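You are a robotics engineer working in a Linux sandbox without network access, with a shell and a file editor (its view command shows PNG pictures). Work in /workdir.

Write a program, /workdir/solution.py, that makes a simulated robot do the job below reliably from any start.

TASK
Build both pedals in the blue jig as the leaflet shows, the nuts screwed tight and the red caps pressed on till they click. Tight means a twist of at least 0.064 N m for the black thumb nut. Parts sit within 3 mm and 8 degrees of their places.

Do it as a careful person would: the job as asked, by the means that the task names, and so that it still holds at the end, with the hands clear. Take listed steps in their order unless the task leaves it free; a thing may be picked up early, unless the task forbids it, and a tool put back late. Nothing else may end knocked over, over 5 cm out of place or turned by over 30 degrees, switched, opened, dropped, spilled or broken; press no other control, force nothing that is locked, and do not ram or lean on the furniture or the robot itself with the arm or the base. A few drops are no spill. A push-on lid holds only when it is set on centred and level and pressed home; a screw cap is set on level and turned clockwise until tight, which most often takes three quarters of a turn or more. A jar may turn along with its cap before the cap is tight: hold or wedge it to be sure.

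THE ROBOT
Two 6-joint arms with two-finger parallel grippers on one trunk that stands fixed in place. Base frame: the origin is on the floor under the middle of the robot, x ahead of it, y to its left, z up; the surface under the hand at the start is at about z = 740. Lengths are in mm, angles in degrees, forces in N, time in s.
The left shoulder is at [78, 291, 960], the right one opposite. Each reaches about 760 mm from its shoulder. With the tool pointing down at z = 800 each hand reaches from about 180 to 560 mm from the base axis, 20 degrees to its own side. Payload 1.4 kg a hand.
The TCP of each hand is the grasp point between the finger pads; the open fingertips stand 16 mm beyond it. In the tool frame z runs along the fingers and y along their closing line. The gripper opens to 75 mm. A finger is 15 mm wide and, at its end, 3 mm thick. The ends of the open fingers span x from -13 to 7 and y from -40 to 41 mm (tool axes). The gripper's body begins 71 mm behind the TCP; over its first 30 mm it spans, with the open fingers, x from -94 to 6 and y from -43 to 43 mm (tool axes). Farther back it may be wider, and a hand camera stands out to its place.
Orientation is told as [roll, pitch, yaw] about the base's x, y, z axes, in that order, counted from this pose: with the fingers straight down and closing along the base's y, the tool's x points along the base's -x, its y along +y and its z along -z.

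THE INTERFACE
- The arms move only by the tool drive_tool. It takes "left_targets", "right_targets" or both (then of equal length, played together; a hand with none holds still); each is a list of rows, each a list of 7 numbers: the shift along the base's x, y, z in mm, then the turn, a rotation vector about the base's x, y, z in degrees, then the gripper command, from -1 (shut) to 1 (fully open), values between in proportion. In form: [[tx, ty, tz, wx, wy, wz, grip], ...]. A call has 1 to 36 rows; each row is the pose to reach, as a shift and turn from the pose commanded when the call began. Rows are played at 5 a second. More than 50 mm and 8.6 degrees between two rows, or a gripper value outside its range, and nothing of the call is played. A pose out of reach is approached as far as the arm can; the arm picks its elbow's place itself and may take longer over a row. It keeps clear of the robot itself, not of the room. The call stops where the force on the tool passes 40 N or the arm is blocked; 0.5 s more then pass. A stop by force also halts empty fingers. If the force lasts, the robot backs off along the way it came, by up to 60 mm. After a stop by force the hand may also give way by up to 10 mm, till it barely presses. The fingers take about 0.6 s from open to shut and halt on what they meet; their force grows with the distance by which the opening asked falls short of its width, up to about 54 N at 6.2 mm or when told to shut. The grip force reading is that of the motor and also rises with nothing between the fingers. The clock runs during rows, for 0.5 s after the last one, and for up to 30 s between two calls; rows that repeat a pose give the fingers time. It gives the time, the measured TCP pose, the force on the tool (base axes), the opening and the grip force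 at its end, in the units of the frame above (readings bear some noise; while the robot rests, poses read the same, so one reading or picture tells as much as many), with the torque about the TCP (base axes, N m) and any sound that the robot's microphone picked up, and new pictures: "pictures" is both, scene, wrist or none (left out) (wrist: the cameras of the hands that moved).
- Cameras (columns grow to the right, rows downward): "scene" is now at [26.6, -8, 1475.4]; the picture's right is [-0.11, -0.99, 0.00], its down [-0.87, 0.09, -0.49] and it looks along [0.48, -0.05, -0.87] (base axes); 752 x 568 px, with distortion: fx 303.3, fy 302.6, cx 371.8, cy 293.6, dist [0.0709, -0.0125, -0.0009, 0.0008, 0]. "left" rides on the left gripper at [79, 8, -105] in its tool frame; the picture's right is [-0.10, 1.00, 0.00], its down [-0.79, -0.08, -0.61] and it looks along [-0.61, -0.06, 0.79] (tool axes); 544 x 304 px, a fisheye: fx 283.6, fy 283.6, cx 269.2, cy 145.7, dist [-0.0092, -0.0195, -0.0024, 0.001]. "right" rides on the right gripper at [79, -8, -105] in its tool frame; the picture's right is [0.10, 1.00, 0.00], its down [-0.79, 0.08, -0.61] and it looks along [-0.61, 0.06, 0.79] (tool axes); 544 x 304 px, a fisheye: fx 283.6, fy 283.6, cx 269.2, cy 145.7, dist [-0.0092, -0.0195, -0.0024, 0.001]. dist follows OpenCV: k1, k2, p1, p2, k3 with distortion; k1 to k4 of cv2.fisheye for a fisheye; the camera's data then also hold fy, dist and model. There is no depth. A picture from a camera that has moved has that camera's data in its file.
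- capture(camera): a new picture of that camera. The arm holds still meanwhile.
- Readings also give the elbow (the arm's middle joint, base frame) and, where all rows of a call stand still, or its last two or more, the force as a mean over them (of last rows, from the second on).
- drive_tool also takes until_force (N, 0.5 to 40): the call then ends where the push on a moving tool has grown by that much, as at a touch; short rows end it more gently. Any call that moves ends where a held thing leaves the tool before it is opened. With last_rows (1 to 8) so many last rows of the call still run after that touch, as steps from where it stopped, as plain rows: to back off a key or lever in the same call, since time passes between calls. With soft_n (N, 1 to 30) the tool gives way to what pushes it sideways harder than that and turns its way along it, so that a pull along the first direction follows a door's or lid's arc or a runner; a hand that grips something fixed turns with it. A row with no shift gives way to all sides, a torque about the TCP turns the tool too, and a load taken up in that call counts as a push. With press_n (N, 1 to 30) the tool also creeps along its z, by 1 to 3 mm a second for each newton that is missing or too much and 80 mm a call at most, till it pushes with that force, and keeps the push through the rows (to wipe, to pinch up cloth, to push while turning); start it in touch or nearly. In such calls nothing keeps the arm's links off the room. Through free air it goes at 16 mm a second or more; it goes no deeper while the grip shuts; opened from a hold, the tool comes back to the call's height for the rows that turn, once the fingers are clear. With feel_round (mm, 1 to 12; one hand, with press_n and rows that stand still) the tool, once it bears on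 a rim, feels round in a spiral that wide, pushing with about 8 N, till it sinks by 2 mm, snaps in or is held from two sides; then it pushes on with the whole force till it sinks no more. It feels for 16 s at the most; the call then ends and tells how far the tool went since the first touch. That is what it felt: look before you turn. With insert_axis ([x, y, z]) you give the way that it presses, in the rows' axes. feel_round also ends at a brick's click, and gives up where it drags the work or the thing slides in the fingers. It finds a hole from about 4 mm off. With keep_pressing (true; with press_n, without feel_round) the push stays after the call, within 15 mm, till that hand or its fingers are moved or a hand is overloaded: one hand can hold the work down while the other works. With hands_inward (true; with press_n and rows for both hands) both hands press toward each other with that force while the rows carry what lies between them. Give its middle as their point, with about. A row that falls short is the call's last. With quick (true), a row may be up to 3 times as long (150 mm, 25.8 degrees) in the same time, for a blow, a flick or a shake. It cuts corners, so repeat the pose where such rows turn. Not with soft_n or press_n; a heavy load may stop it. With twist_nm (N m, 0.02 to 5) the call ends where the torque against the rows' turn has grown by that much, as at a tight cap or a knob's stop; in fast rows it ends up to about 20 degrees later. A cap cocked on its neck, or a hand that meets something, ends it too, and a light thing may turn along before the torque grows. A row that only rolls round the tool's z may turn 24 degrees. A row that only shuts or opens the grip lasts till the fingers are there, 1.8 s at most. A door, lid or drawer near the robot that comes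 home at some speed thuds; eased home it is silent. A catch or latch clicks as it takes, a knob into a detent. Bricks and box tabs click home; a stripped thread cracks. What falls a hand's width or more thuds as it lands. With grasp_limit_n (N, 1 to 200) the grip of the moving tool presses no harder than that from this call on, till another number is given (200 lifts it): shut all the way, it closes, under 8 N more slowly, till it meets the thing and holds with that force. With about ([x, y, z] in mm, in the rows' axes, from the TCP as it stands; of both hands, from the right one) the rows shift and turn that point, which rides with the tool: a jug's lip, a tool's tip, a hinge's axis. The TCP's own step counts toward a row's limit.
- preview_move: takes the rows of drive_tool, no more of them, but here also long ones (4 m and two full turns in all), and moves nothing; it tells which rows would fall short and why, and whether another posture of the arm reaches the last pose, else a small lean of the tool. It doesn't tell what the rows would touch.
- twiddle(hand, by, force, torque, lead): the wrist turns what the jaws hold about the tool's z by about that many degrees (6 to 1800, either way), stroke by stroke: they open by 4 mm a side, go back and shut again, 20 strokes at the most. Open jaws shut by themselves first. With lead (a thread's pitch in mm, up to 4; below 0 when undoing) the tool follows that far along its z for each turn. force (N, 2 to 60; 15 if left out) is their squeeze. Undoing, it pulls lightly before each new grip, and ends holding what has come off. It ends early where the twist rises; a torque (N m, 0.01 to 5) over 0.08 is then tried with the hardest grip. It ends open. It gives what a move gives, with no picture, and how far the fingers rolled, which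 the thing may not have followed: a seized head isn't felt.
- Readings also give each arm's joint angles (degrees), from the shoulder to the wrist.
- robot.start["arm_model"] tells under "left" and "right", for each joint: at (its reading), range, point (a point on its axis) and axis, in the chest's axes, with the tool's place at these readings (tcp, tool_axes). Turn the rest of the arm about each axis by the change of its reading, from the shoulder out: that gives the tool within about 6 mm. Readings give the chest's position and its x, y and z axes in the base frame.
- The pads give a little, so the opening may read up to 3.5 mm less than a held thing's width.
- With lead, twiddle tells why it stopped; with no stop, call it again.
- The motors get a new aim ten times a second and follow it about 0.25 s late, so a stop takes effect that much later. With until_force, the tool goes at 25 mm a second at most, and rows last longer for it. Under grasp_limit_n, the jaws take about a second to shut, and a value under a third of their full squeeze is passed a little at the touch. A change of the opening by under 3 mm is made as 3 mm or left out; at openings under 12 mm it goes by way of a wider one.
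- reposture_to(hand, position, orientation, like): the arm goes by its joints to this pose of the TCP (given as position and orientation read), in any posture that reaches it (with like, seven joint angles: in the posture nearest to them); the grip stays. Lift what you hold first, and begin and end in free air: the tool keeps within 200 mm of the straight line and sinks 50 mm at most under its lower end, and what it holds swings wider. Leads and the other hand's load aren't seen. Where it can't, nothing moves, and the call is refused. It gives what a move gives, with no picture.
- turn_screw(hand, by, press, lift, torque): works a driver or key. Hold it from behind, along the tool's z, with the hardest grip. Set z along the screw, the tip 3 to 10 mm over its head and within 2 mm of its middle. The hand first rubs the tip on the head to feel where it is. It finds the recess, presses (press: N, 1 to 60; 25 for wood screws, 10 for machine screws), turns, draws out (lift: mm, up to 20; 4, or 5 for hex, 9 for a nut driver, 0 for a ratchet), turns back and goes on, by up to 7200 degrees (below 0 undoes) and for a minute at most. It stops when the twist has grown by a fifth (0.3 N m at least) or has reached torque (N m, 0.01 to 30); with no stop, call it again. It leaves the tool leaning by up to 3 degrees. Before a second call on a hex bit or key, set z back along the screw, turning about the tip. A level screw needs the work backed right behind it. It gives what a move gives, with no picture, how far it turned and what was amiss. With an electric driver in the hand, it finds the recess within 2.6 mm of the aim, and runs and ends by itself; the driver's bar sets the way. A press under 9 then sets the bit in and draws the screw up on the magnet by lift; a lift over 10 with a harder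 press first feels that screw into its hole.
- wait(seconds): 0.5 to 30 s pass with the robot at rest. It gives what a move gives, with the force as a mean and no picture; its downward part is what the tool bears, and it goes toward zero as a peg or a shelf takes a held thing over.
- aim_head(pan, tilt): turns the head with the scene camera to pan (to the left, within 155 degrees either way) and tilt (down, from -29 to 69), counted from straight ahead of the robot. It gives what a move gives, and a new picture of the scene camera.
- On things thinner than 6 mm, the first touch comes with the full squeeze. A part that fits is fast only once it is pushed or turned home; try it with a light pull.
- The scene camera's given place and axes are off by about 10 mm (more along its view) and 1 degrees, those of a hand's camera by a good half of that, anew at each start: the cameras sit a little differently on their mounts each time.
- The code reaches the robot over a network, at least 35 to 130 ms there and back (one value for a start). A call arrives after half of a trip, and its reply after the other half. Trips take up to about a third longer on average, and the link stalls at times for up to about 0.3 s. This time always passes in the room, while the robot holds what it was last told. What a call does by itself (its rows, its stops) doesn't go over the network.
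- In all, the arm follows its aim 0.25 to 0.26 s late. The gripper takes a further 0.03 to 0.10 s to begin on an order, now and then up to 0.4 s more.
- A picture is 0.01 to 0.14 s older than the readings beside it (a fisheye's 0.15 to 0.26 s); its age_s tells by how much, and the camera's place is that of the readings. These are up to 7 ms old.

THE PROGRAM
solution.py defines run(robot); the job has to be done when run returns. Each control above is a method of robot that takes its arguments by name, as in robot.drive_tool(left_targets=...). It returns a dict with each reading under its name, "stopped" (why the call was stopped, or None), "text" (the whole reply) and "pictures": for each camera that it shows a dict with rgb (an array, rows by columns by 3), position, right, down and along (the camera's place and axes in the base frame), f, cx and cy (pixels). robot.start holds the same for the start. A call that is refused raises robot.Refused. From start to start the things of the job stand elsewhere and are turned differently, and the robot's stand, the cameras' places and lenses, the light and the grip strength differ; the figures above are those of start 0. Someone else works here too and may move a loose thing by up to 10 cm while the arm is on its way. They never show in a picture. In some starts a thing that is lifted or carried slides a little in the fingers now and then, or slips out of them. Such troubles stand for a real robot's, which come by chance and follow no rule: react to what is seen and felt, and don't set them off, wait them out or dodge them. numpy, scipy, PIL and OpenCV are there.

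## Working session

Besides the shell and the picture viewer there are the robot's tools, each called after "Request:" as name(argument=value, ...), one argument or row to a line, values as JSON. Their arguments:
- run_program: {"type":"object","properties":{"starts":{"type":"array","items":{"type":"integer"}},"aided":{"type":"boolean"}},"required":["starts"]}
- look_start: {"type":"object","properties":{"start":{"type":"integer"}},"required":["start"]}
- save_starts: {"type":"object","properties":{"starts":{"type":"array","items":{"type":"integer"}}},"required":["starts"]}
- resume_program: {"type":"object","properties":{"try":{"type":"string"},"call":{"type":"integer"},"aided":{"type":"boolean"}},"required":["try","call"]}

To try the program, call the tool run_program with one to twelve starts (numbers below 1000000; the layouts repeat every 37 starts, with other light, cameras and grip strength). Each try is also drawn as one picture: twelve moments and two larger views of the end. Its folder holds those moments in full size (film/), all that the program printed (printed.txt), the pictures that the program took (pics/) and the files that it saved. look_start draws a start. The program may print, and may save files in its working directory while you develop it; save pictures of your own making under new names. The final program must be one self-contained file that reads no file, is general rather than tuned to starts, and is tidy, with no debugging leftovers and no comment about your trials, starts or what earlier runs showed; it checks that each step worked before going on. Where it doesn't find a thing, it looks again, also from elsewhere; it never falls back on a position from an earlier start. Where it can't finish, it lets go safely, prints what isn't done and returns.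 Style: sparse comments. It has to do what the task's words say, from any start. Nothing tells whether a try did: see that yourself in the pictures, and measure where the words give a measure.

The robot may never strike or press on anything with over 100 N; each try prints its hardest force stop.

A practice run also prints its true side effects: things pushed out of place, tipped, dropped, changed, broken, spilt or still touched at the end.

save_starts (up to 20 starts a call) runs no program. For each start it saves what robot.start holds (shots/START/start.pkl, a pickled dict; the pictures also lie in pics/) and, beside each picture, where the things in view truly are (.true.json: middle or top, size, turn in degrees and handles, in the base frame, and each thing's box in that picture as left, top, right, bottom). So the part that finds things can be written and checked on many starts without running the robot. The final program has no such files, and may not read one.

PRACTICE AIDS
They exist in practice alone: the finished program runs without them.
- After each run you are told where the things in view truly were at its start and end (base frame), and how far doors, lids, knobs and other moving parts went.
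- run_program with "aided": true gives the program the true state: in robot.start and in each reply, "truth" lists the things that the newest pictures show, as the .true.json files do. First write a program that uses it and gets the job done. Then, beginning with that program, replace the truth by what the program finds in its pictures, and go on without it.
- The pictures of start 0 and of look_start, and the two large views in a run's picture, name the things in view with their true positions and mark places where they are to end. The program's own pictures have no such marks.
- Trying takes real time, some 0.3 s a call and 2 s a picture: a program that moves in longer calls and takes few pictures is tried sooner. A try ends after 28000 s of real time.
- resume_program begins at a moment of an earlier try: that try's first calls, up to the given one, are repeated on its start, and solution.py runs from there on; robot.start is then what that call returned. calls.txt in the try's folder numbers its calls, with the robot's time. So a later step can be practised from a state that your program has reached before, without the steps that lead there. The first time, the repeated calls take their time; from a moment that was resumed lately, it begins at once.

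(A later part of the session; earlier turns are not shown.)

```bash
cd /workdir; cat src/g_find.py
```

```text
ON_END, ON_BACK, ON_SIDE, INVERTED = np.eye(3), turn(Y, 90), turn(X, 90), turn(X, 180)
RESTS = {'body': (ON_END, ON_BACK, ON_SIDE, INVERTED), 'cap': (ON_END, ON_BACK, INVERTED), 'spindle': (ON_END, turn(Y, 93)),
         'reflector': (ON_END, ON_BACK, ON_SIDE), **{kind: (ON_END, ON_BACK) for kind in RINGS}}
SIGHTS = [(0, 0, 100), (0, 0, 150), (-70, 0, 110), (-90, 0, 170), (-30, 100, 110), (-30, -100, 110)]  # in the tool's frame
LOOKS = {'spindle': (MIRROR, STEEL), 'seal': (GREEN,), 'large bearing': (STEEL, DARK), 'body': (ALLOY,),
         'small bearing': (STEEL, ROSE, RED), 'bush': (BRASS,), 'nut': (BLACK,), 'cap': (RED,), 'reflector': (AMBER,)}


def unlikeness(colour, stuffs):
    """Squared distance of tints from the shades that these stuffs take on."""
    misses = []
    for stuff in stuffs:
        lit, shaded = tint(COLOURS[stuff])
        hue = 0.055 + 0.09 * np.linalg.norm(lit[1:]) ** 1.5
        tolerance = np.array([0.4, hue, 1.2 * hue])
        offset, way = (colour - shaded) / tolerance, (lit - shaded) / tolerance
        share = np.clip(offset @ way / (way @ way + 1e-6), -0.2, 1.2)
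        misses.append(((offset - share[..., None] * way) ** 2).sum(-1))
    return np.min(misses, 0)


def within(points, margin=0.0):
    return ((points[..., :2] > AREA[0] - margin) & (points[..., :2] < AREA[1] + margin)).all(-1)


def floor_at(point):
    if abs(point[0] - JIG_X) < 32 and abs(point[1]) < 125:
        return JIG_TOP
    return 0.0 if BOARD_X[0] < point[0] < BOARD_X[1] and BOARD_Y[0] < point[1] < BOARD_Y[1] else -THICKNESS


def apart(a, b):
    """The gap between two things; below 0, how deep the first reaches into the second."""
    points = where(b).local(where(a) @ a.skin)
    return min(solid.distance(points).min() for solid in b.solids)


def evidence(view, known, kind):
    """For each pixel: does it show a thing of this kind (1) or not (-1)? Where something known may hide one, 0."""
    uv = np.stack(np.meshgrid(*(np.arange(0.5, n, 2) for n in view.size)), -1)
    ground = view.at_height(uv, -THICKNESS)
    near = view.inside(uv) & within(ground, 110) & (ground[..., 0] > AREA[0, 0] + 3)
    stuff = np.full(near.shape, FINGER)
    stuff[near] = trace(view, known + view.riders, view.rays(uv[near]))[2]
    twins = unlikeness(tint(COLOURS), LOOKS[kind]).min(1) < 10
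    twins[[OTHER, WOOD, MAT]], twins[FINGER] = False, True
    hidden, doubtful = (cv2.resize(cv2.dilate(mask.astype(np.uint8), np.ones((grow, grow))), view.rgb.shape[1::-1]) > 0
                        for mask, grow in ((~np.isin(stuff, (OTHER, WOOD, MAT, BLUE)), 1), (twins[stuff], 3)))
    colour = tint(cv2.GaussianBlur(view.image, (0, 0), 0.6)) - view.cast
    votes = np.tanh((np.minimum(unlikeness(colour, (WOOD, MAT)), 14) - unlikeness(colour, LOOKS[kind])) / 5)
    return np.where(doubtful, 0, np.where(hidden, np.maximum(votes, 0), votes)).astype(np.float32)


class Silhouette:
    """A kind of part as convex pieces, to be matched with the evidence of some views."""

    def __init__(self, kind, views, votes):
        pieces, a = [], np.radians(np.arange(0, 360, 30))
        for solid in SHAPES[kind]:
            if isinstance(solid, Block):
                pieces.append(solid.corners)
            else:
                pieces += [np.vstack([np.c_[r * np.cos(a), r * np.sin(a), z + 0 * a] for r, z in solid.profile[k:k + 2]])
                           for k in np.flatnonzero(solid.z1 > solid.z0)]
        self.points, self.cuts = np.vstack(pieces), np.cumsum([len(piece) for piece in pieces])[:-1]
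        self.middle = (self.points.min(0) + self.points.max(0)) / 2
        self.radius = np.linalg.norm(self.points - self.middle, axis=1).max()
        self.kind, self.views, self.votes = kind, views, votes

    def resting(self, place, R, floor):
        offsets = (self.points - self.middle) @ R.T
        return Pose(np.r_[place[:2], floor - offsets[:, 2].min()] - R @ self.middle, R)

    def draw(self, view, pose):
        """A patch that adds up the evidence inside the outline, less that just around it; and its corner in the picture."""
        uv = view.project(pose @ self.points)
        corner = np.floor(uv.min(0)).astype(int) - 5
        mask = np.zeros(np.minimum(np.ceil(uv.max(0)).astype(int) - corner + 6, 500)[::-1], np.uint8)
        for piece in np.split(np.round((uv - corner) * 16).astype(np.int32), self.cuts):
            cv2.fillConvexPoly(mask, cv2.convexHull(piece), 1, 8, 4)
        return mask, corner

    def scale(self, view, pose):
        return (np.linalg.norm(pose @ self.middle - view.camera.p) / view.f[0] / self.radius) ** 2 * (1 if view.fisheye else 0.4)

    def score(self, pose):
        total = 0.0
        for view, votes in zip(self.views, self.votes):
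            mask, corner = self.draw(view, pose)
            total += float((patch(votes, corner, mask.shape[::-1]) * mask).sum()) * self.scale(view, pose)
        return total

    def merit(self, known, thing):
        """How well the thing's edges, outline and shading agree with the views; less if it reaches into other things."""
        inside, outside, area, misses = 0.0, 0.0, 1.0, [np.zeros(1)]
        for view, votes in zip(self.views, self.votes):
            mask, corner = self.draw(view, thing.pose)
            seen = patch(votes, corner, mask.shape[::-1])
            inside += (seen * mask).sum()
            outside += (np.maximum(seen, 0) * (cv2.dilate(mask, np.ones((9, 9))) - cv2.dilate(mask, np.ones((3, 3))))).sum()
            area += (np.abs(seen) * mask).sum()
            uv = np.argwhere(cv2.erode(mask, np.ones((3, 3))))[::3, ::-1] + corner
            uv = uv[view.inside(uv)]
            _, colour, _, owner = trace(view, [thing] + known + view.riders, view.rays(uv))
            miss = (tint(sample(view.image, uv)) - tint(colour))[owner == 0, 0]
            misses += [miss - np.median(miss)] if len(miss) else []
        thing.found *= min(1, thing.shown / 25)
        sunk = np.clip(-2 - min(apart(thing, other) for other in known), 0, 6)
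        thing.parts = thing.found, (inside - outside) / area, np.minimum(np.concatenate(misses) ** 2, 1).mean() #DEV
        return thing.found + 0.6 * (inside - outside) / area - 2 * np.minimum(np.concatenate(misses) ** 2, 1).mean() - 0.12 * sunk

    def guesses(self, place, reach):
        """For each way of resting, the best place nearby; best first."""
        steps = np.linspace(-reach, reach, 31)
        shifts = np.stack(np.meshgrid(steps, steps, [0.0]), -1).reshape(-1, 3)
        floors = {floor_at(place + self.radius * d) for d in (X, -X, Y, -Y)}
        found = []
        for rest, floor in itertools.product(RESTS[self.kind], floors):
            upright = abs(rest[2, 2]) > 0.9
            for yaw in range(0, SYMMETRY.get(self.kind, 1) if upright else 360, 6 if self.kind == 'spindle' else 12):
                pose, total = self.resting(place, turn(Z, yaw) @ rest, floor), 0.0
                for view, votes in zip(self.views, self.votes):
                    mask, corner = self.draw(view, pose)
                    moves = view.project(pose @ self.middle + shifts) - view.project(pose @ self.middle)
                    wide = int(min(np.abs(moves).max(), 150)) + 2
                    sums = cv2.matchTemplate(patch(votes, corner - wide, np.add(mask.shape[::-1], 2 * wide)), mask.astype(np.float32), cv2.TM_CCORR)
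                    total = total + sample(sums, moves + wide)[:, 0] * self.scale(view, pose)
                found.append((total.max(), pose.shifted(shifts[total.argmax()])))
        return sorted(found, key=lambda guess: -guess[0])

    def climb(self, pose):
        rng, score = np.random.default_rng(0), self.score(pose)
        for size in np.geomspace(1, 0.15, 260):
            step = rng.standard_normal(6) * (rng.random(6) < 0.5) * size * (2.5, 2.5, 2.5, 0.1, 0.1, 0.1)
            other = pose.turned(rot(step[3:]), pose @ self.middle).shifted(step[:3])
            better = self.score(other)
            if better > score:
                pose, score = other, better
        return score, pose


def patch(image, corner, size):
    out = np.zeros(size[::-1], np.float32)
    low, high = np.maximum(corner, 0), np.minimum(np.add(corner, size), image.shape[::-1])
    if (high > low).all():
        out[low[1] - corner[1]:high[1] - corner[1], low[0] - corner[0]:high[0] - corner[0]] = image[low[1]:high[1], low[0]:high[0]]
    return out


def sightings(view, votes, kind):
    """Places where a view shows something of about the right colour and size; likeliest first."""
    shape = Silhouette(kind, [], [])
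    height = min(shape.middle[2], 25) - 6
    ground = np.stack(np.meshgrid(*(np.arange(a - 80, b + 80, 2.0) for a, b in AREA.T), [height], indexing='ij'), -1)[:, :, 0]
    uv = view.project(ground)
    flat = np.maximum(sample(votes, uv)[..., 0], 0) * view.inside(uv)
    size = min(shape.radius, 40) / 2
    peaks = cv2.GaussianBlur(flat, (0, 0), 0.6 * size) - 1.3 * cv2.GaussianBlur(flat, (0, 0), 1.6 * size)
    tops = np.argwhere((peaks == cv2.dilate(peaks, np.ones((2 * int(size) + 3,) * 2))) & (peaks > 0.03) & within(ground))
    return sorted(((float(peaks[i, j]), ground[i, j]) for i, j in tops), key=lambda top: -top[0])


def find_board(cell, picture):
    """The board's pose in the base frame, from the blue jig and then all edges; None where it does not show."""
    given = camera_pose(picture)
    view = View(picture, given)
    blue = cv2.morphologyEx((tint(view.image)[..., 1:] < (-0.25, -0.15)).all(2).astype(np.uint8), cv2.MORPH_CLOSE, np.ones((5, 5)))
    count, labels, stats, _ = cv2.connectedComponentsWithStats(blue)
    for k in 1 + np.argsort(-stats[1:, cv2.CC_STAT_AREA])[:4]:
        points = view.at_height(np.argwhere(labels == k)[:, ::-1], TABLE_HEIGHT + THICKNESS + JIG_TOP - 4)[:, :2]
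        middle, sides, yaw = cv2.minAreaRect(points.astype(np.float32))
        if 170 < max(sides) < 300 and min(sides) < 130:
            base = Pose((*middle, TABLE_HEIGHT + THICKNESS), turn(Z, wrap(yaw + 90 * (sides[0] > sides[1]), 180))) @ Pose(-X * JIG_X)
            seen = View(picture, base.inv() @ given, cov=hinged(base.local(given.p) * -1 + X * JIG_X, (12, 12, 15), (1.5, 1.5, 2.5)))
            search(seen, [cell.board], seen)
            balance(seen, [cell.board])
            fit([seen], cell.scene(), [seen], reaches=(5, 3, 2, 2))
            if cell.board.found > 0.45:
                R = turn(Z, (given @ seen.pose.inv()).yaw)
                return Pose((*(given.p - R @ seen.pose.p)[:2], TABLE_HEIGHT + THICKNESS), R), seen
    return None, None


def overview(cell):
    """A view from the head, with both hands out of the way."""
    for hand in cell.hands:
        cell.park(hand)
    for pan, tilt in ((0, 58), (-15, 50), (15, 66)):
        base, view = find_board(cell, cell.robot.aim_head(pan=pan, tilt=tilt)['pictures']['scene'])
        if view:
            view.riders = [cell.shelf] + [hand.body() for hand in cell.hands]
            return base, view
    raise Trouble('the board with the jig is not to be seen')


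def vantage(cell, point, taken=(), hands=None):
    """A hand and a pose from which its camera sees the point and much of the board, and not as the views taken did."""
    R = np.array([attitude(heading, tilt) for heading in range(-120, 121, 15) for tilt in range(-20, 41, 10)])
    marks, options = np.array([solid.centre for solid in cell.board.solids if solid.radius < 100]), []
    for hand, sight in itertools.product(hands or cell.hands, SIGHTS):
        p = point - R @ sight
        eye = p + R @ hand.mount.p
        local = (marks - eye[:, None]) @ (R @ hand.mount.R)
        shown = ((np.abs(local[..., :2]) < local[..., 2:] * (1.1, 0.45)).all(2) * 250 / np.linalg.norm(local, axis=2)).sum(1)
        cost = hand.reach(p, R)[1] + awkwardness(R) / 2 + 5 / (1 + shown / 3)
        cost += np.linalg.norm(eye - point, axis=1) / 60 + np.linalg.norm(p - hand.pose.p, axis=1) / 300 + hand.parked
        for view in taken:
            cost += 8 * np.exp(7 * (unit(eye - point) @ unit(view.camera.p - point) - 1))
        options += [(cost[k], hand, Pose(p[k], R[k])) for k in np.flatnonzero(np.isfinite(cost))]
    room, solid, best = Room(cell.obstacles()), Room(cell.scene()).points - point, (np.inf, None, None)
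    for cost, hand, pose in sorted(options, key=lambda option: option[0]):
        if cost < best[0] and room.clearance(pose, hand.shape(FULL_GAP)) > 8:
            way = unit(pose @ hand.mount.p - point)
            hiding = (solid @ way > 15) & (np.linalg.norm(np.cross(solid, way), axis=1) < 14)
            best = min(best, (cost + min(hiding.sum() / 20, 4), hand, pose), key=lambda option: option[0])
    if best[1] is None:
        raise Trouble('no hand can look at that place')
    return best[1:]


def glance(cell, point, taken=(), hands=None):
    hand, pose = vantage(cell, point, taken, hands)
    cell.travel(hand, pose, FULL_GAP)
    return cell.look(hand)


def candidates(known, kind, views, place):
    """Things of this kind, posed near the place, that could explain the views; each with its merit, the best first."""
    shape = Silhouette(kind, views, [evidence(view, known, kind) for view in views])
    poses, found = [], []
    for _, pose in shape.guesses(place, 30):
        if len(poses) < 7 and all(angle(pose.axis, other.axis) > 35 or kind in SYMMETRY and abs(pose.R[:, 1] @ other.R[:, 1]) < 0.8
                                  for other in poses):
            poses.append(pose)
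    loose, resting = (2.5, 6), ((2.5, 2.5, 0.1), (0.3, 0.3, 6))
    for pose, play in [(shape.climb(pose)[1], loose) for pose in poses] + [(pose, resting) for pose in poses if kind in RINGS]:
        thing = Thing(kind, SHAPES[kind], pose, hinged(pose.R @ shape.middle, *play))
        fit(views, known + [thing], [thing], only=[thing], reaches=(5, 4, 3, 2))
        found.append((shape.merit(known, thing), thing))
    return sorted(found, key=lambda pair: -pair[0])


def inspect(cell, part, place, views=()):
    """Looks at a place from several sides, and takes what lies there for the part if it fits."""
    views, place = [view for view in views if view.fisheye and view.good], np.r_[place[:2], floor_at(place) + 10]
    taken, best = list(views), None
    while len(taken) < 4:
        taken.append(glance(cell, place, taken))
        views += taken[-1:] * taken[-1].good
        if len(views) < 2:
            continue
        (merit, best), *others = candidates(cell.scene(), part.kind, views, place)
        either_way = part.kind in RINGS or part.kind == 'reflector'
        turned = [(m, angle(other.pose.axis, best.pose.axis)) for m, other in others]
        lead = merit - max([m for m, a in turned if 25 < a < (155 if either_way else 181)], default=-9)
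        say('  inspect', part.kind, f1(place), '->', f1(best.pose.p), f1(best.pose.axis), 'merit %.2f (%.2f %.2f %.2f) lead %.2f' % (merit, *best.parts, lead)) #DEV
        if merit < 0.05 or merit > 0.45 and lead > 0.1:
            break
        place = best.pose @ best.skin.mean(0)
    if best is None or merit < 0.3 or best.found < 0.3:
        return False
    pose = best.pose
    if pose.axis[2] > 0.997 and part.kind not in SYMMETRY:
        pose = Pose(pose.p)
    part.put(pose, hinged(pose.R @ best.skin.mean(0), 0.8, 1.5))
    part.trusted, part.traced, part.misses, part.rise = True, True, 0, 24
    return True


def hunt(cell, part, view=None):
    """Finds a part: where it was last, then from the head, then all over the bench."""
    part.trusted, tried = False, []

    def views():
        if part.traced:
            last = part.pose @ part.skin.mean(0)
            yield glance(cell, np.r_[np.clip(last[:2], *AREA), floor_at(last) + 10]), [last]
        yield view or overview(cell)[1], []
        for x, y in itertools.product((60, 240, -60), (-90, 90, -280, 280)):
            with contextlib.suppress(Trouble):
                yield glance(cell, np.array([x, y, 0.0])), []

    for seen, places in views():
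        sighted = sightings(seen, evidence(seen, cell.scene(), part.kind), part.kind)[:3]
        say('  hunt', part.kind, [('%.2f' % s, f1(p[:2])) for s, p in sighted]) #DEV
        for place in places + [place for _, place in sighted]:
            if all(np.linalg.norm((place - other)[:2]) > 22 for other in tried):
                tried.append(place)
                with contextlib.suppress(Trouble):
                    if inspect(cell, part, place, [seen]):
                        return
    raise Trouble('a %s is not to be found' % part.kind)
```

```bash
cd /workdir; cat src/a_geometry.py src/b_model.py
```

```text
import contextlib
import functools
import itertools

import cv2
import numpy as np
from scipy.spatial import ConvexHull

X, Y, Z = np.eye(3)


def unit(v):
    return v / (np.linalg.norm(v, axis=-1, keepdims=True) + 1e-12)


def rot(w):
    return cv2.Rodrigues(np.asarray(w, float))[0]


def rotvec(R):
    w = np.array([R[2, 1] - R[1, 2], R[0, 2] - R[2, 0], R[1, 0] - R[0, 1]]) / 2
    s, c = np.linalg.norm(w), (np.trace(R) - 1) / 2
    if c < -0.99:
        return cv2.Rodrigues(np.ascontiguousarray(R))[0].ravel()
    return w if s < 1e-9 else w * np.arctan2(s, c) / s


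def turn(axis, degrees):
    return rot(np.asarray(axis, float) * np.radians(degrees))


def angle(a, b):
    return float(np.degrees(np.arccos(np.clip(unit(a) @ unit(b), -1, 1))))


def wrap(degrees, period=360):
    return (degrees + period / 2) % period - period / 2


def swing(a, b):
    """The shortest rotation that takes direction a to direction b."""
    return turn(unit(np.cross(a, b)), angle(a, b))


def square(R):
    u, _, v = np.linalg.svd(R)
    return u @ v


def spread(shift, degrees):
    """Covariance of a pose from standard deviations in mm and degrees."""
    return np.diag(np.r_[np.broadcast_to(shift, 3), np.radians(np.broadcast_to(degrees, 3))] ** 2)


def lever(r):
    """Maps a small motion (shift, turn) about one point to that about a point r away."""
    A = np.eye(6)
    A[:3, 3:] = [[0, r[2], -r[1]], [-r[2], 0, r[0]], [r[1], -r[0], 0]]
    return A


def hinged(r, shift, degrees):
    """Covariance of a pose that turns about a point r away from its origin."""
    return lever(-r) @ spread(shift, degrees) @ lever(-r).T


def both(R):
    return np.kron(np.eye(2), R)


class Pose:
    def __init__(self, p=(0, 0, 0), R=None):
        self.p = np.array(p, float)
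        self.R = np.eye(3) if R is None else R

    def __matmul__(self, other):
        if isinstance(other, Pose):
            return Pose(self.p + self.R @ other.p, self.R @ other.R)
        return np.asarray(other, float) @ self.R.T + self.p

    def inv(self):
        return Pose(-self.p @ self.R, self.R.T)

    def local(self, points):
        return (points - self.p) @ self.R

    def moved(self, x):
        return Pose(self.p + x[:3], rot(x[3:]) @ self.R)

    def shifted(self, d):
        return Pose(self.p + d, self.R)

    def turned(self, R, about):
        return Pose(about + R @ (self.p - about), R @ self.R)

    def minus(self, other):
        return np.r_[self.p - other.p, rotvec(self.R @ other.R.T)]

    @property
    def axis(self):
        return self.R[:, 2]

    @property
    def yaw(self):
        return float(np.degrees(np.arctan2(self.R[1, 0] - self.R[0, 1], self.R[0, 0] + self.R[1, 1])))


class Block:
    """A convex solid, given by its corners."""

    def __init__(self, corners, stuff, seen=True):
        self.corners = np.array(corners, float)
        self.stuff, self.seen = stuff, seen
        hull = ConvexHull(self.corners)
        eq = hull.equations
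        self.planes = eq[np.unique(np.round(eq, 4) + 0.0, axis=0, return_index=True)[1]]
        edges = {}
        for i, (face, around) in enumerate(zip(hull.simplices, hull.neighbors)):
            for k, j in enumerate(around):
                if eq[i, :3] @ eq[j, :3] < 0.9999:
                    edges[tuple(sorted(np.delete(face, k)))] = (eq[i], eq[j])
        order = sorted(edges)
        self.ends = self.corners[np.array(order)]
        self.sides = np.array([edges[e] for e in order])
        self.centre = (self.corners.min(0) + self.corners.max(0)) / 2
        self.radius = np.linalg.norm(self.corners - self.centre, axis=1).max()
        self.outlines = {}

    def outline(self, eye, step):
        if step not in self.outlines:
            span = self.ends[:, 1] - self.ends[:, 0]
            count = np.maximum(1, np.linalg.norm(span, axis=1) / step + 0.13).astype(int)
            edge = np.repeat(np.arange(len(count)), count)
            t = np.concatenate([(np.arange(n) + 0.5) / n for n in count])
            self.outlines[step] = self.ends[edge, 0] + span[edge] * t[:, None], unit(span)[edge], edge
        points, tangents, edge = self.outlines[step]
        return points, tangents, ((self.sides @ np.r_[eye, 1]).max(1) > 0)[edge]

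    def cast(self, eye, rays):
        slope = rays @ self.planes[:, :3].T
        slope[np.abs(slope) < 1e-12] = 1e-12
        t = -(self.planes @ np.r_[eye, 1]) / slope
        entry = np.where(slope < 0, t, -np.inf)
        face, near = entry.argmax(1), entry.max(1)
        near[(near > np.where(slope > 0, t, np.inf).min(1)) | (near < 0)] = np.inf
        return near, self.planes[face, :3], np.full(len(rays), self.stuff)

    def distance(self, points):
        out = points @ self.planes[:, :3].T + self.planes[:, 3]
        if len(self.planes) == 6:
            return np.where(out.max(1) > 0, np.linalg.norm(np.maximum(out, 0), axis=1), out.max(1))
        return out.max(1)

    def skin(self, step):
        return self.outline(self.centre, step)[0]


def box(x, y, z, stuff, seen=True):
    return Block([(a, b, c) for a in x for b in y for c in z], stuff, seen)


def prism(polygon, z, stuff):
    return Block([(a, b, c) for a, b in polygon for c in z], stuff)


def hexagon(flats, x=0.0, y=0.0):
    a = np.radians(np.arange(30, 390, 60))
    return np.c_[np.cos(a), np.sin(a)] * flats / np.sqrt(3) + (x, y)


class Turned:
    """A solid of revolution about z. Its profile runs (r, z[, stuff]) from the bottom outward, up and back in."""

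    def __init__(self, profile, stuff, at=(0, 0), seen=True):
        self.at = np.array([at[0], at[1], 0.0])
        self.seen = seen
        self.stuffs = np.array([p[2] if len(p) > 2 else stuff for p in profile[:-1]])
        self.profile = np.array([p[:2] for p in profile], float)
        (self.r0, self.z0), (self.r1, self.z1) = self.profile[:-1].T, self.profile[1:].T
        self.normal = unit(np.c_[self.z1 - self.z0, self.r0 - self.r1])
        self.flat = np.abs(self.z1 - self.z0) < 1e-9
        self.slope = (self.r1 - self.r0) / np.where(self.flat, 1, self.z1 - self.z0)
        self.low, self.high = self.profile[:, 1].min(), self.profile[:, 1].max()
        self.width = self.profile[:, 0].max()
        self.centre = self.at + Z * (self.low + self.high) / 2
        self.radius = np.hypot(self.width, (self.high - self.low) / 2)
        self.outlines = {}

    def outline(self, eye, step):
        if step not in self.outlines:
            rims = self.profile[:-1] if (self.profile[0] == self.profile[-1]).all() else self.profile
            points, tangents = [], []
            for r, z in rims[rims[:, 0] > 0]:
                a = np.linspace(0, 2 * np.pi, 4 * max(2, int(1.6 * r / step + 0.37)), endpoint=False)
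                points.append(np.c_[r * np.cos(a), r * np.sin(a), 0 * a + z])
                tangents.append(np.c_[-np.sin(a), np.cos(a), 0 * a])
            count = np.where(self.flat | (self.z1 < self.z0), 0, (self.z1 - self.z0) / step + 0.63).astype(int)
            k = np.repeat(np.arange(len(count)), count)
            t = np.concatenate([(np.arange(n) + 0.5) / max(n, 1) for n in count])
            self.outlines[step] = np.vstack(points), np.vstack(tangents), k, t
        points, tangents, k, t = self.outlines[step]
        e = eye - self.at
        z = self.z0[k] + t * (self.z1 - self.z0)[k]
        r = self.r0[k] + t * (self.r1 - self.r0)[k]
        c = (r + self.slope[k] * (e[2] - z)) / (np.hypot(e[0], e[1]) + 1e-9)
        half = np.arccos(np.clip(c, -1, 1))
        a = np.arctan2(e[1], e[0]) + np.r_[half, -half]
        r, z, s = np.tile(r, 2), np.tile(z, 2), np.tile(self.slope[k], 2)
        valid = np.r_[np.ones(len(points), bool), np.tile(np.abs(c) < 1, 2)]
        points = np.vstack([points, np.c_[r * np.cos(a), r * np.sin(a), z]])
        tangents = np.vstack([tangents, unit(np.c_[s * np.cos(a), s * np.sin(a), 1 + 0 * a])])
        return points + self.at, tangents, valid

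    def cast(self, eye, rays):
        e = eye - self.at
        dx, dy, dz = rays.T[:, :, None]
        r_eye = self.r0 + self.slope * (e[2] - self.z0)
        a = dx * dx + dy * dy - (self.slope * dz) ** 2 + 1e-12
        b = e[0] * dx + e[1] * dy - r_eye * self.slope * dz
        disc = b * b - a * (e[0] ** 2 + e[1] ** 2 - r_eye ** 2)
        t = (-b - np.sign(self.z1 - self.z0) * np.sqrt(np.maximum(disc, 0))) / a
        t = np.where(self.flat, (self.z0 - e[2]) / (dz + 1e-12), t)
        x, y, z = e[0] + t * dx, e[1] + t * dy, e[2] + t * dz
        r = np.hypot(x, y)
        inside = np.where(self.flat, (r - self.r0) * (r - self.r1) <= 0,
                          (disc > 0) & ((z - self.z0) * (z - self.z1) <= 0))
        t = np.where(inside & (t > 0), t, np.inf)
        k, i = t.argmin(1), np.arange(len(rays))
        radial = self.normal[k, 0] / (r[i, k] + 1e-9)
        return t[i, k], np.c_[x[i, k] * radial, y[i, k] * radial, self.normal[k, 1]], self.stuffs[k]

    def distance(self, points):
        q = points - self.at
        r, z = np.hypot(q[:, 0], q[:, 1])[:, None], q[:, 2:]
        dr, dz = self.r1 - self.r0, self.z1 - self.z0
        t = np.clip(((r - self.r0) * dr + (z - self.z0) * dz) / (dr * dr + dz * dz), 0, 1)
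        gap = np.hypot(r - self.r0 - t * dr, z - self.z0 - t * dz).min(1)
        crossed = ((self.z0 > z) != (self.z1 > z)) & (self.r0 + self.slope * (z - self.z0) > r)
        return np.where(crossed.sum(1) % 2 == 1, -gap, gap)

    def skin(self, step):
        sides = [self.outline(self.centre + 1e4 * d, step) for d in (X, Y)]
        return np.vstack([p[ok] for p, _, ok in sides])


# Shapes, in mm. The board's frame starts on its top, in the middle of the row of rings; x points to the jig.
(OTHER, WOOD, MAT, BLUE, SOCKET, WHITE, STAND, GREEN, BRASS, STEEL, MIRROR, ALLOY, DARK, RED, AMBER, BLACK, ROSE,
 MAROON, DUSK, FINGER) = range(20)
COLOURS = np.array([  # lit from above, and on an upright face
    [(120, 120, 120), (120, 120, 120)],
    [(195, 165, 118), (95, 78, 48)],
    [(102, 120, 95), (70, 84, 64)],
    [(58, 95, 118), (50, 64, 66)],
    [(12, 25, 33), (12, 25, 33)],
    [(225, 218, 195), (135, 126, 110)],
    [(140, 108, 68), (58, 39, 19)],
    [(36, 105, 52), (22, 62, 32)],
    [(190, 145, 45), (125, 82, 17)],
    [(160, 151, 140), (112, 96, 72)],
    [(95, 92, 86), (72, 66, 56)],
    [(150, 145, 132), (108, 98, 80)],
    [(35, 32, 28), (35, 32, 28)],
    [(190, 44, 36), (155, 33, 26)],
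    [(255, 175, 90), (180, 95, 28)],
    [(72, 67, 58), (26, 21, 15)],
    [(78, 18, 16), (78, 18, 16)],
    [(55, 10, 8), (55, 10, 8)],
    [(90, 50, 50), (60, 13, 9)],
    [(45, 42, 38), (38, 34, 29)]], float)

TABLE_HEIGHT = 740.0
THICKNESS = 12.0
BOARD_X, BOARD_Y = (-41.7, 216.5), (-314.0, 314.0)
AREA = np.array([(-115, -410), (390, 410)])  # where parts may lie
JIG_X, JIG_TOP, SOCKET_Y = 149.8, 20.0, 64.0
STAND_TOP = 10.0
RINGS = {  # place in the row, radius, bore, height, radius of its stand
    'large bearing': (45, 10.6, 6.0, 7.0, 9.0),
    'bush': (100, 6.5, 3.7, 8.0, 5.6),
    'seal': (155, 11.5, 6.1, 4.0, 9.5),
    'small bearing': (210, 8.5, 3.65, 6.0, 7.0),
    'nut': (265, 8.1, 3.55, 11.0, 6.5)}
CHANNEL_Y = 36.9
CAP = [(0, 25, MAROON), (10.8, 25, MAROON), (10.8, 0), (13, 0), (13, 22), (10, 27), (0, 27)]
POST = [(10.75, JIG_TOP), (16.9, JIG_TOP), (16.9, 42), (13.3, 42), (10.75, 37)]


def pillar(radius, top, at):
    return Turned([(0, 0), (radius, 0), (radius, top), (0, top)], STAND, at)


def board_solids():
    outline = [(JIG_X + a * (31.7 - u), b * (124.7 - v)) for a in (1, -1) for b in (1, -1) for u, v in ((0, 3), (3, 0))]
    solids = [box(BOARD_X, BOARD_Y, (-THICKNESS, 0), WOOD), box((-90, 370), (-365, 365), (-22, -11.2), MAT, False),
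              prism(outline, (0, JIG_TOP), BLUE)]
    for s in (1, -1):
        solids.append(prism(hexagon(17.4, JIG_X, s * SOCKET_Y), (JIG_TOP - 0.3, JIG_TOP + 0.02), SOCKET))
        solids += [Block([(JIG_X + a * x, s * SOCKET_Y + b * y, z) for x, z in POST for y in (32, 42)], WHITE)
                   for a in (1, -1) for b in (1, -1)]
        solids += [pillar(ring[4], STAND_TOP, (0, s * ring[0])) for ring in RINGS.values()]
        solids += [box((76.5, 99.5), (s * y - 8, s * y + 8), (0, 18.2), STAND) for y in (165, 220)]
        solids.append(pillar(13.9, 12.9, (102.9, s * 280)))
        solids.append(Turned([(0, 0), (12.8, 0), (12.8, 4), (9.7, 4), (9.7, 9.2), (0, 9.2)], STAND, (179.7, s * 214.8)))
    return solids


def bench_solids():
    """The bench, and the room beside and behind the mat that the hands stay out of."""
    spans = [((-115, 700), (-620, 620), (-60, -THICKNESS)), ((345, 700), (-620, 620), (-60, 45)), ((420, 700), (-620, 620), (-60, 400))]
    for s in (1, -1):
        spans += [((-115, 700), (s * 425, s * 620), (-60, 25)), ((-300, 700), (s * 575, s * 800), (-60, 600))]
    return [box(*span, OTHER, False) for span in spans]


def ring_solids(kind, stuff, face=None, rim=1.3):
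    _, r, bore, h, _ = RINGS[kind]
    foot, top = ([(bore + 1.3, 0, face), (r - rim, 0)], [(r - rim, h, face), (bore + 1.3, h)]) if face else ([], [])
    return [Turned([(bore, 0), *foot, (r, 0), (r, h), *top, (bore, h), (bore, 0)], stuff)]


def body_solids():
    solids = [Turned([(10.8, 0), (12.9, 0), (12.9, 9.1), (10.1, 11.7), (10.1, 62.1), (12.9, 64.3), (12.9, 76), (10.4, 76),
                      (10.4, 80), (8.65, 80, DARK), (8.65, 74, DARK), (6.6, 74, DARK), (6.6, 7), (10.8, 7), (10.8, 0)], ALLOY)]
    for s in (1, -1):
        solids += [box((-6.55, 6.55), (s * 10, s * 30.1), z, ALLOY) for z in ((6.8, 12.5), (57.1, 63.1))]
        solids.append(box((-9.65, 9.65), (s * 30.1, s * 33.1), (4, 65.8), ALLOY))
        for a in (1, -1):
            solids.append(box((a * 7.3, a * 9.65), (s * 33.1, s * 40.7), (4, 65.8), ALLOY))
            solids.append(box((a * 5.1, a * 9.65), (s * 40.7, s * 43.15), (4, 65.8), ALLOY))
    return solids + [box((-7.3, 7.3), (s * 33.1, s * 40.7), (14, 65.7), DARK, False) for s in (1, -1)]


SHAPES = {
    'spindle': [prism(hexagon(17.1), (11.3, 20), MIRROR),
                Turned([(0, 0), (6.5, 0), (6.5, 11.3), (0, 11.3)], MIRROR),
                Turned([(0, 20), (5.85, 20), (5.85, 32), (5, 34), (3.5, 94), (3.5, 111), (3, 111), (3, 120), (0, 120)], MIRROR)],
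    'seal': ring_solids('seal', GREEN),
    'large bearing': ring_solids('large bearing', STEEL, DARK),
    'body': body_solids(),
    'small bearing': ring_solids('small bearing', STEEL, ROSE, 0.9),
    'bush': ring_solids('bush', BRASS),
    'nut': ring_solids('nut', BLACK),
    'cap': [Turned(CAP, RED)],
    'reflector': [box((-6.85, 6.85), (-3.3, 3.3), (0, 59.7), AMBER)]}
SHADED = {'cap': [Turned(CAP, DUSK)]}  # as it looks between the fingers
STRAYS = ('body', 'cap')  # these have no fixed place

HOMES = ([(kind, (0, s * ring[0], STAND_TOP)) for kind, ring in RINGS.items() for s in (1, -1)]
         + [('reflector', (88, s * y, 0)) for y in (165, 220) for s in (1, -1)]
         + [('spindle', (102.9, s * 280, 2)) for s in (1, -1)])


def finger_blocks(gap, slack=0.0):
    tip = [(6.3, 0, 14), (6.3, 2.8, 14), (-5.7, -0.15, 14), (-5.7, 2.5, 14)]
    middle = [(6.4, 0, -13.2), (6.4, 7.55, -13.2), (-29.4, 0.6, -13.2), (-29.4, 2.5 + 4 * slack, -13.2)]
    root = [(6.6, 0, -45.2), (6.6, 20.7, -45.2), (-58.9, 2.9, -45.2), (-58.9, 4.5 + 14 * slack, -45.2)]
    blocks = []
    for s in (1, -1):
        blocks += [Block((np.array(corners) + Y * gap / 2) * (1, s, 1), FINGER) for corners in (tip + middle, middle + root)]
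        blocks.append(box((-90, 6.6 + slack), (s * gap / 2, s * (gap / 2 + 24 + slack)), (-61 - 9 * slack, -45.2), FINGER, False))
    return blocks


def finger_solids(gap):
    return finger_blocks(gap) + [box((-94, 6.5), (gap / 2 - 36, gap / 2 + 23), (-69, -57), FINGER, False),
                                 box((-94, 4), (-43, 43), (-101, -70), FINGER, False)]


def hand_solids(gap, lens):
    """The room that a hand takes, in its tool frame."""
    camera = [lens @ (x, y, z) for x in (-13, 13) for y in (-13, 13) for z in (-23, 2)]
    bar = [np.add(end, (0, y, z)) for end in ((0, 0, -110), lens @ (0, 0, -12)) for y in (-6, 6) for z in (-6, 6)]
    return finger_blocks(gap, 1) + [box((-95, 7), (-44, 44), (-101, -69), FINGER), box((-90, 0), (-45, 45), (-270, -101), FINGER),
                                    Block(camera, FINGER), Block(bar, FINGER)]
```

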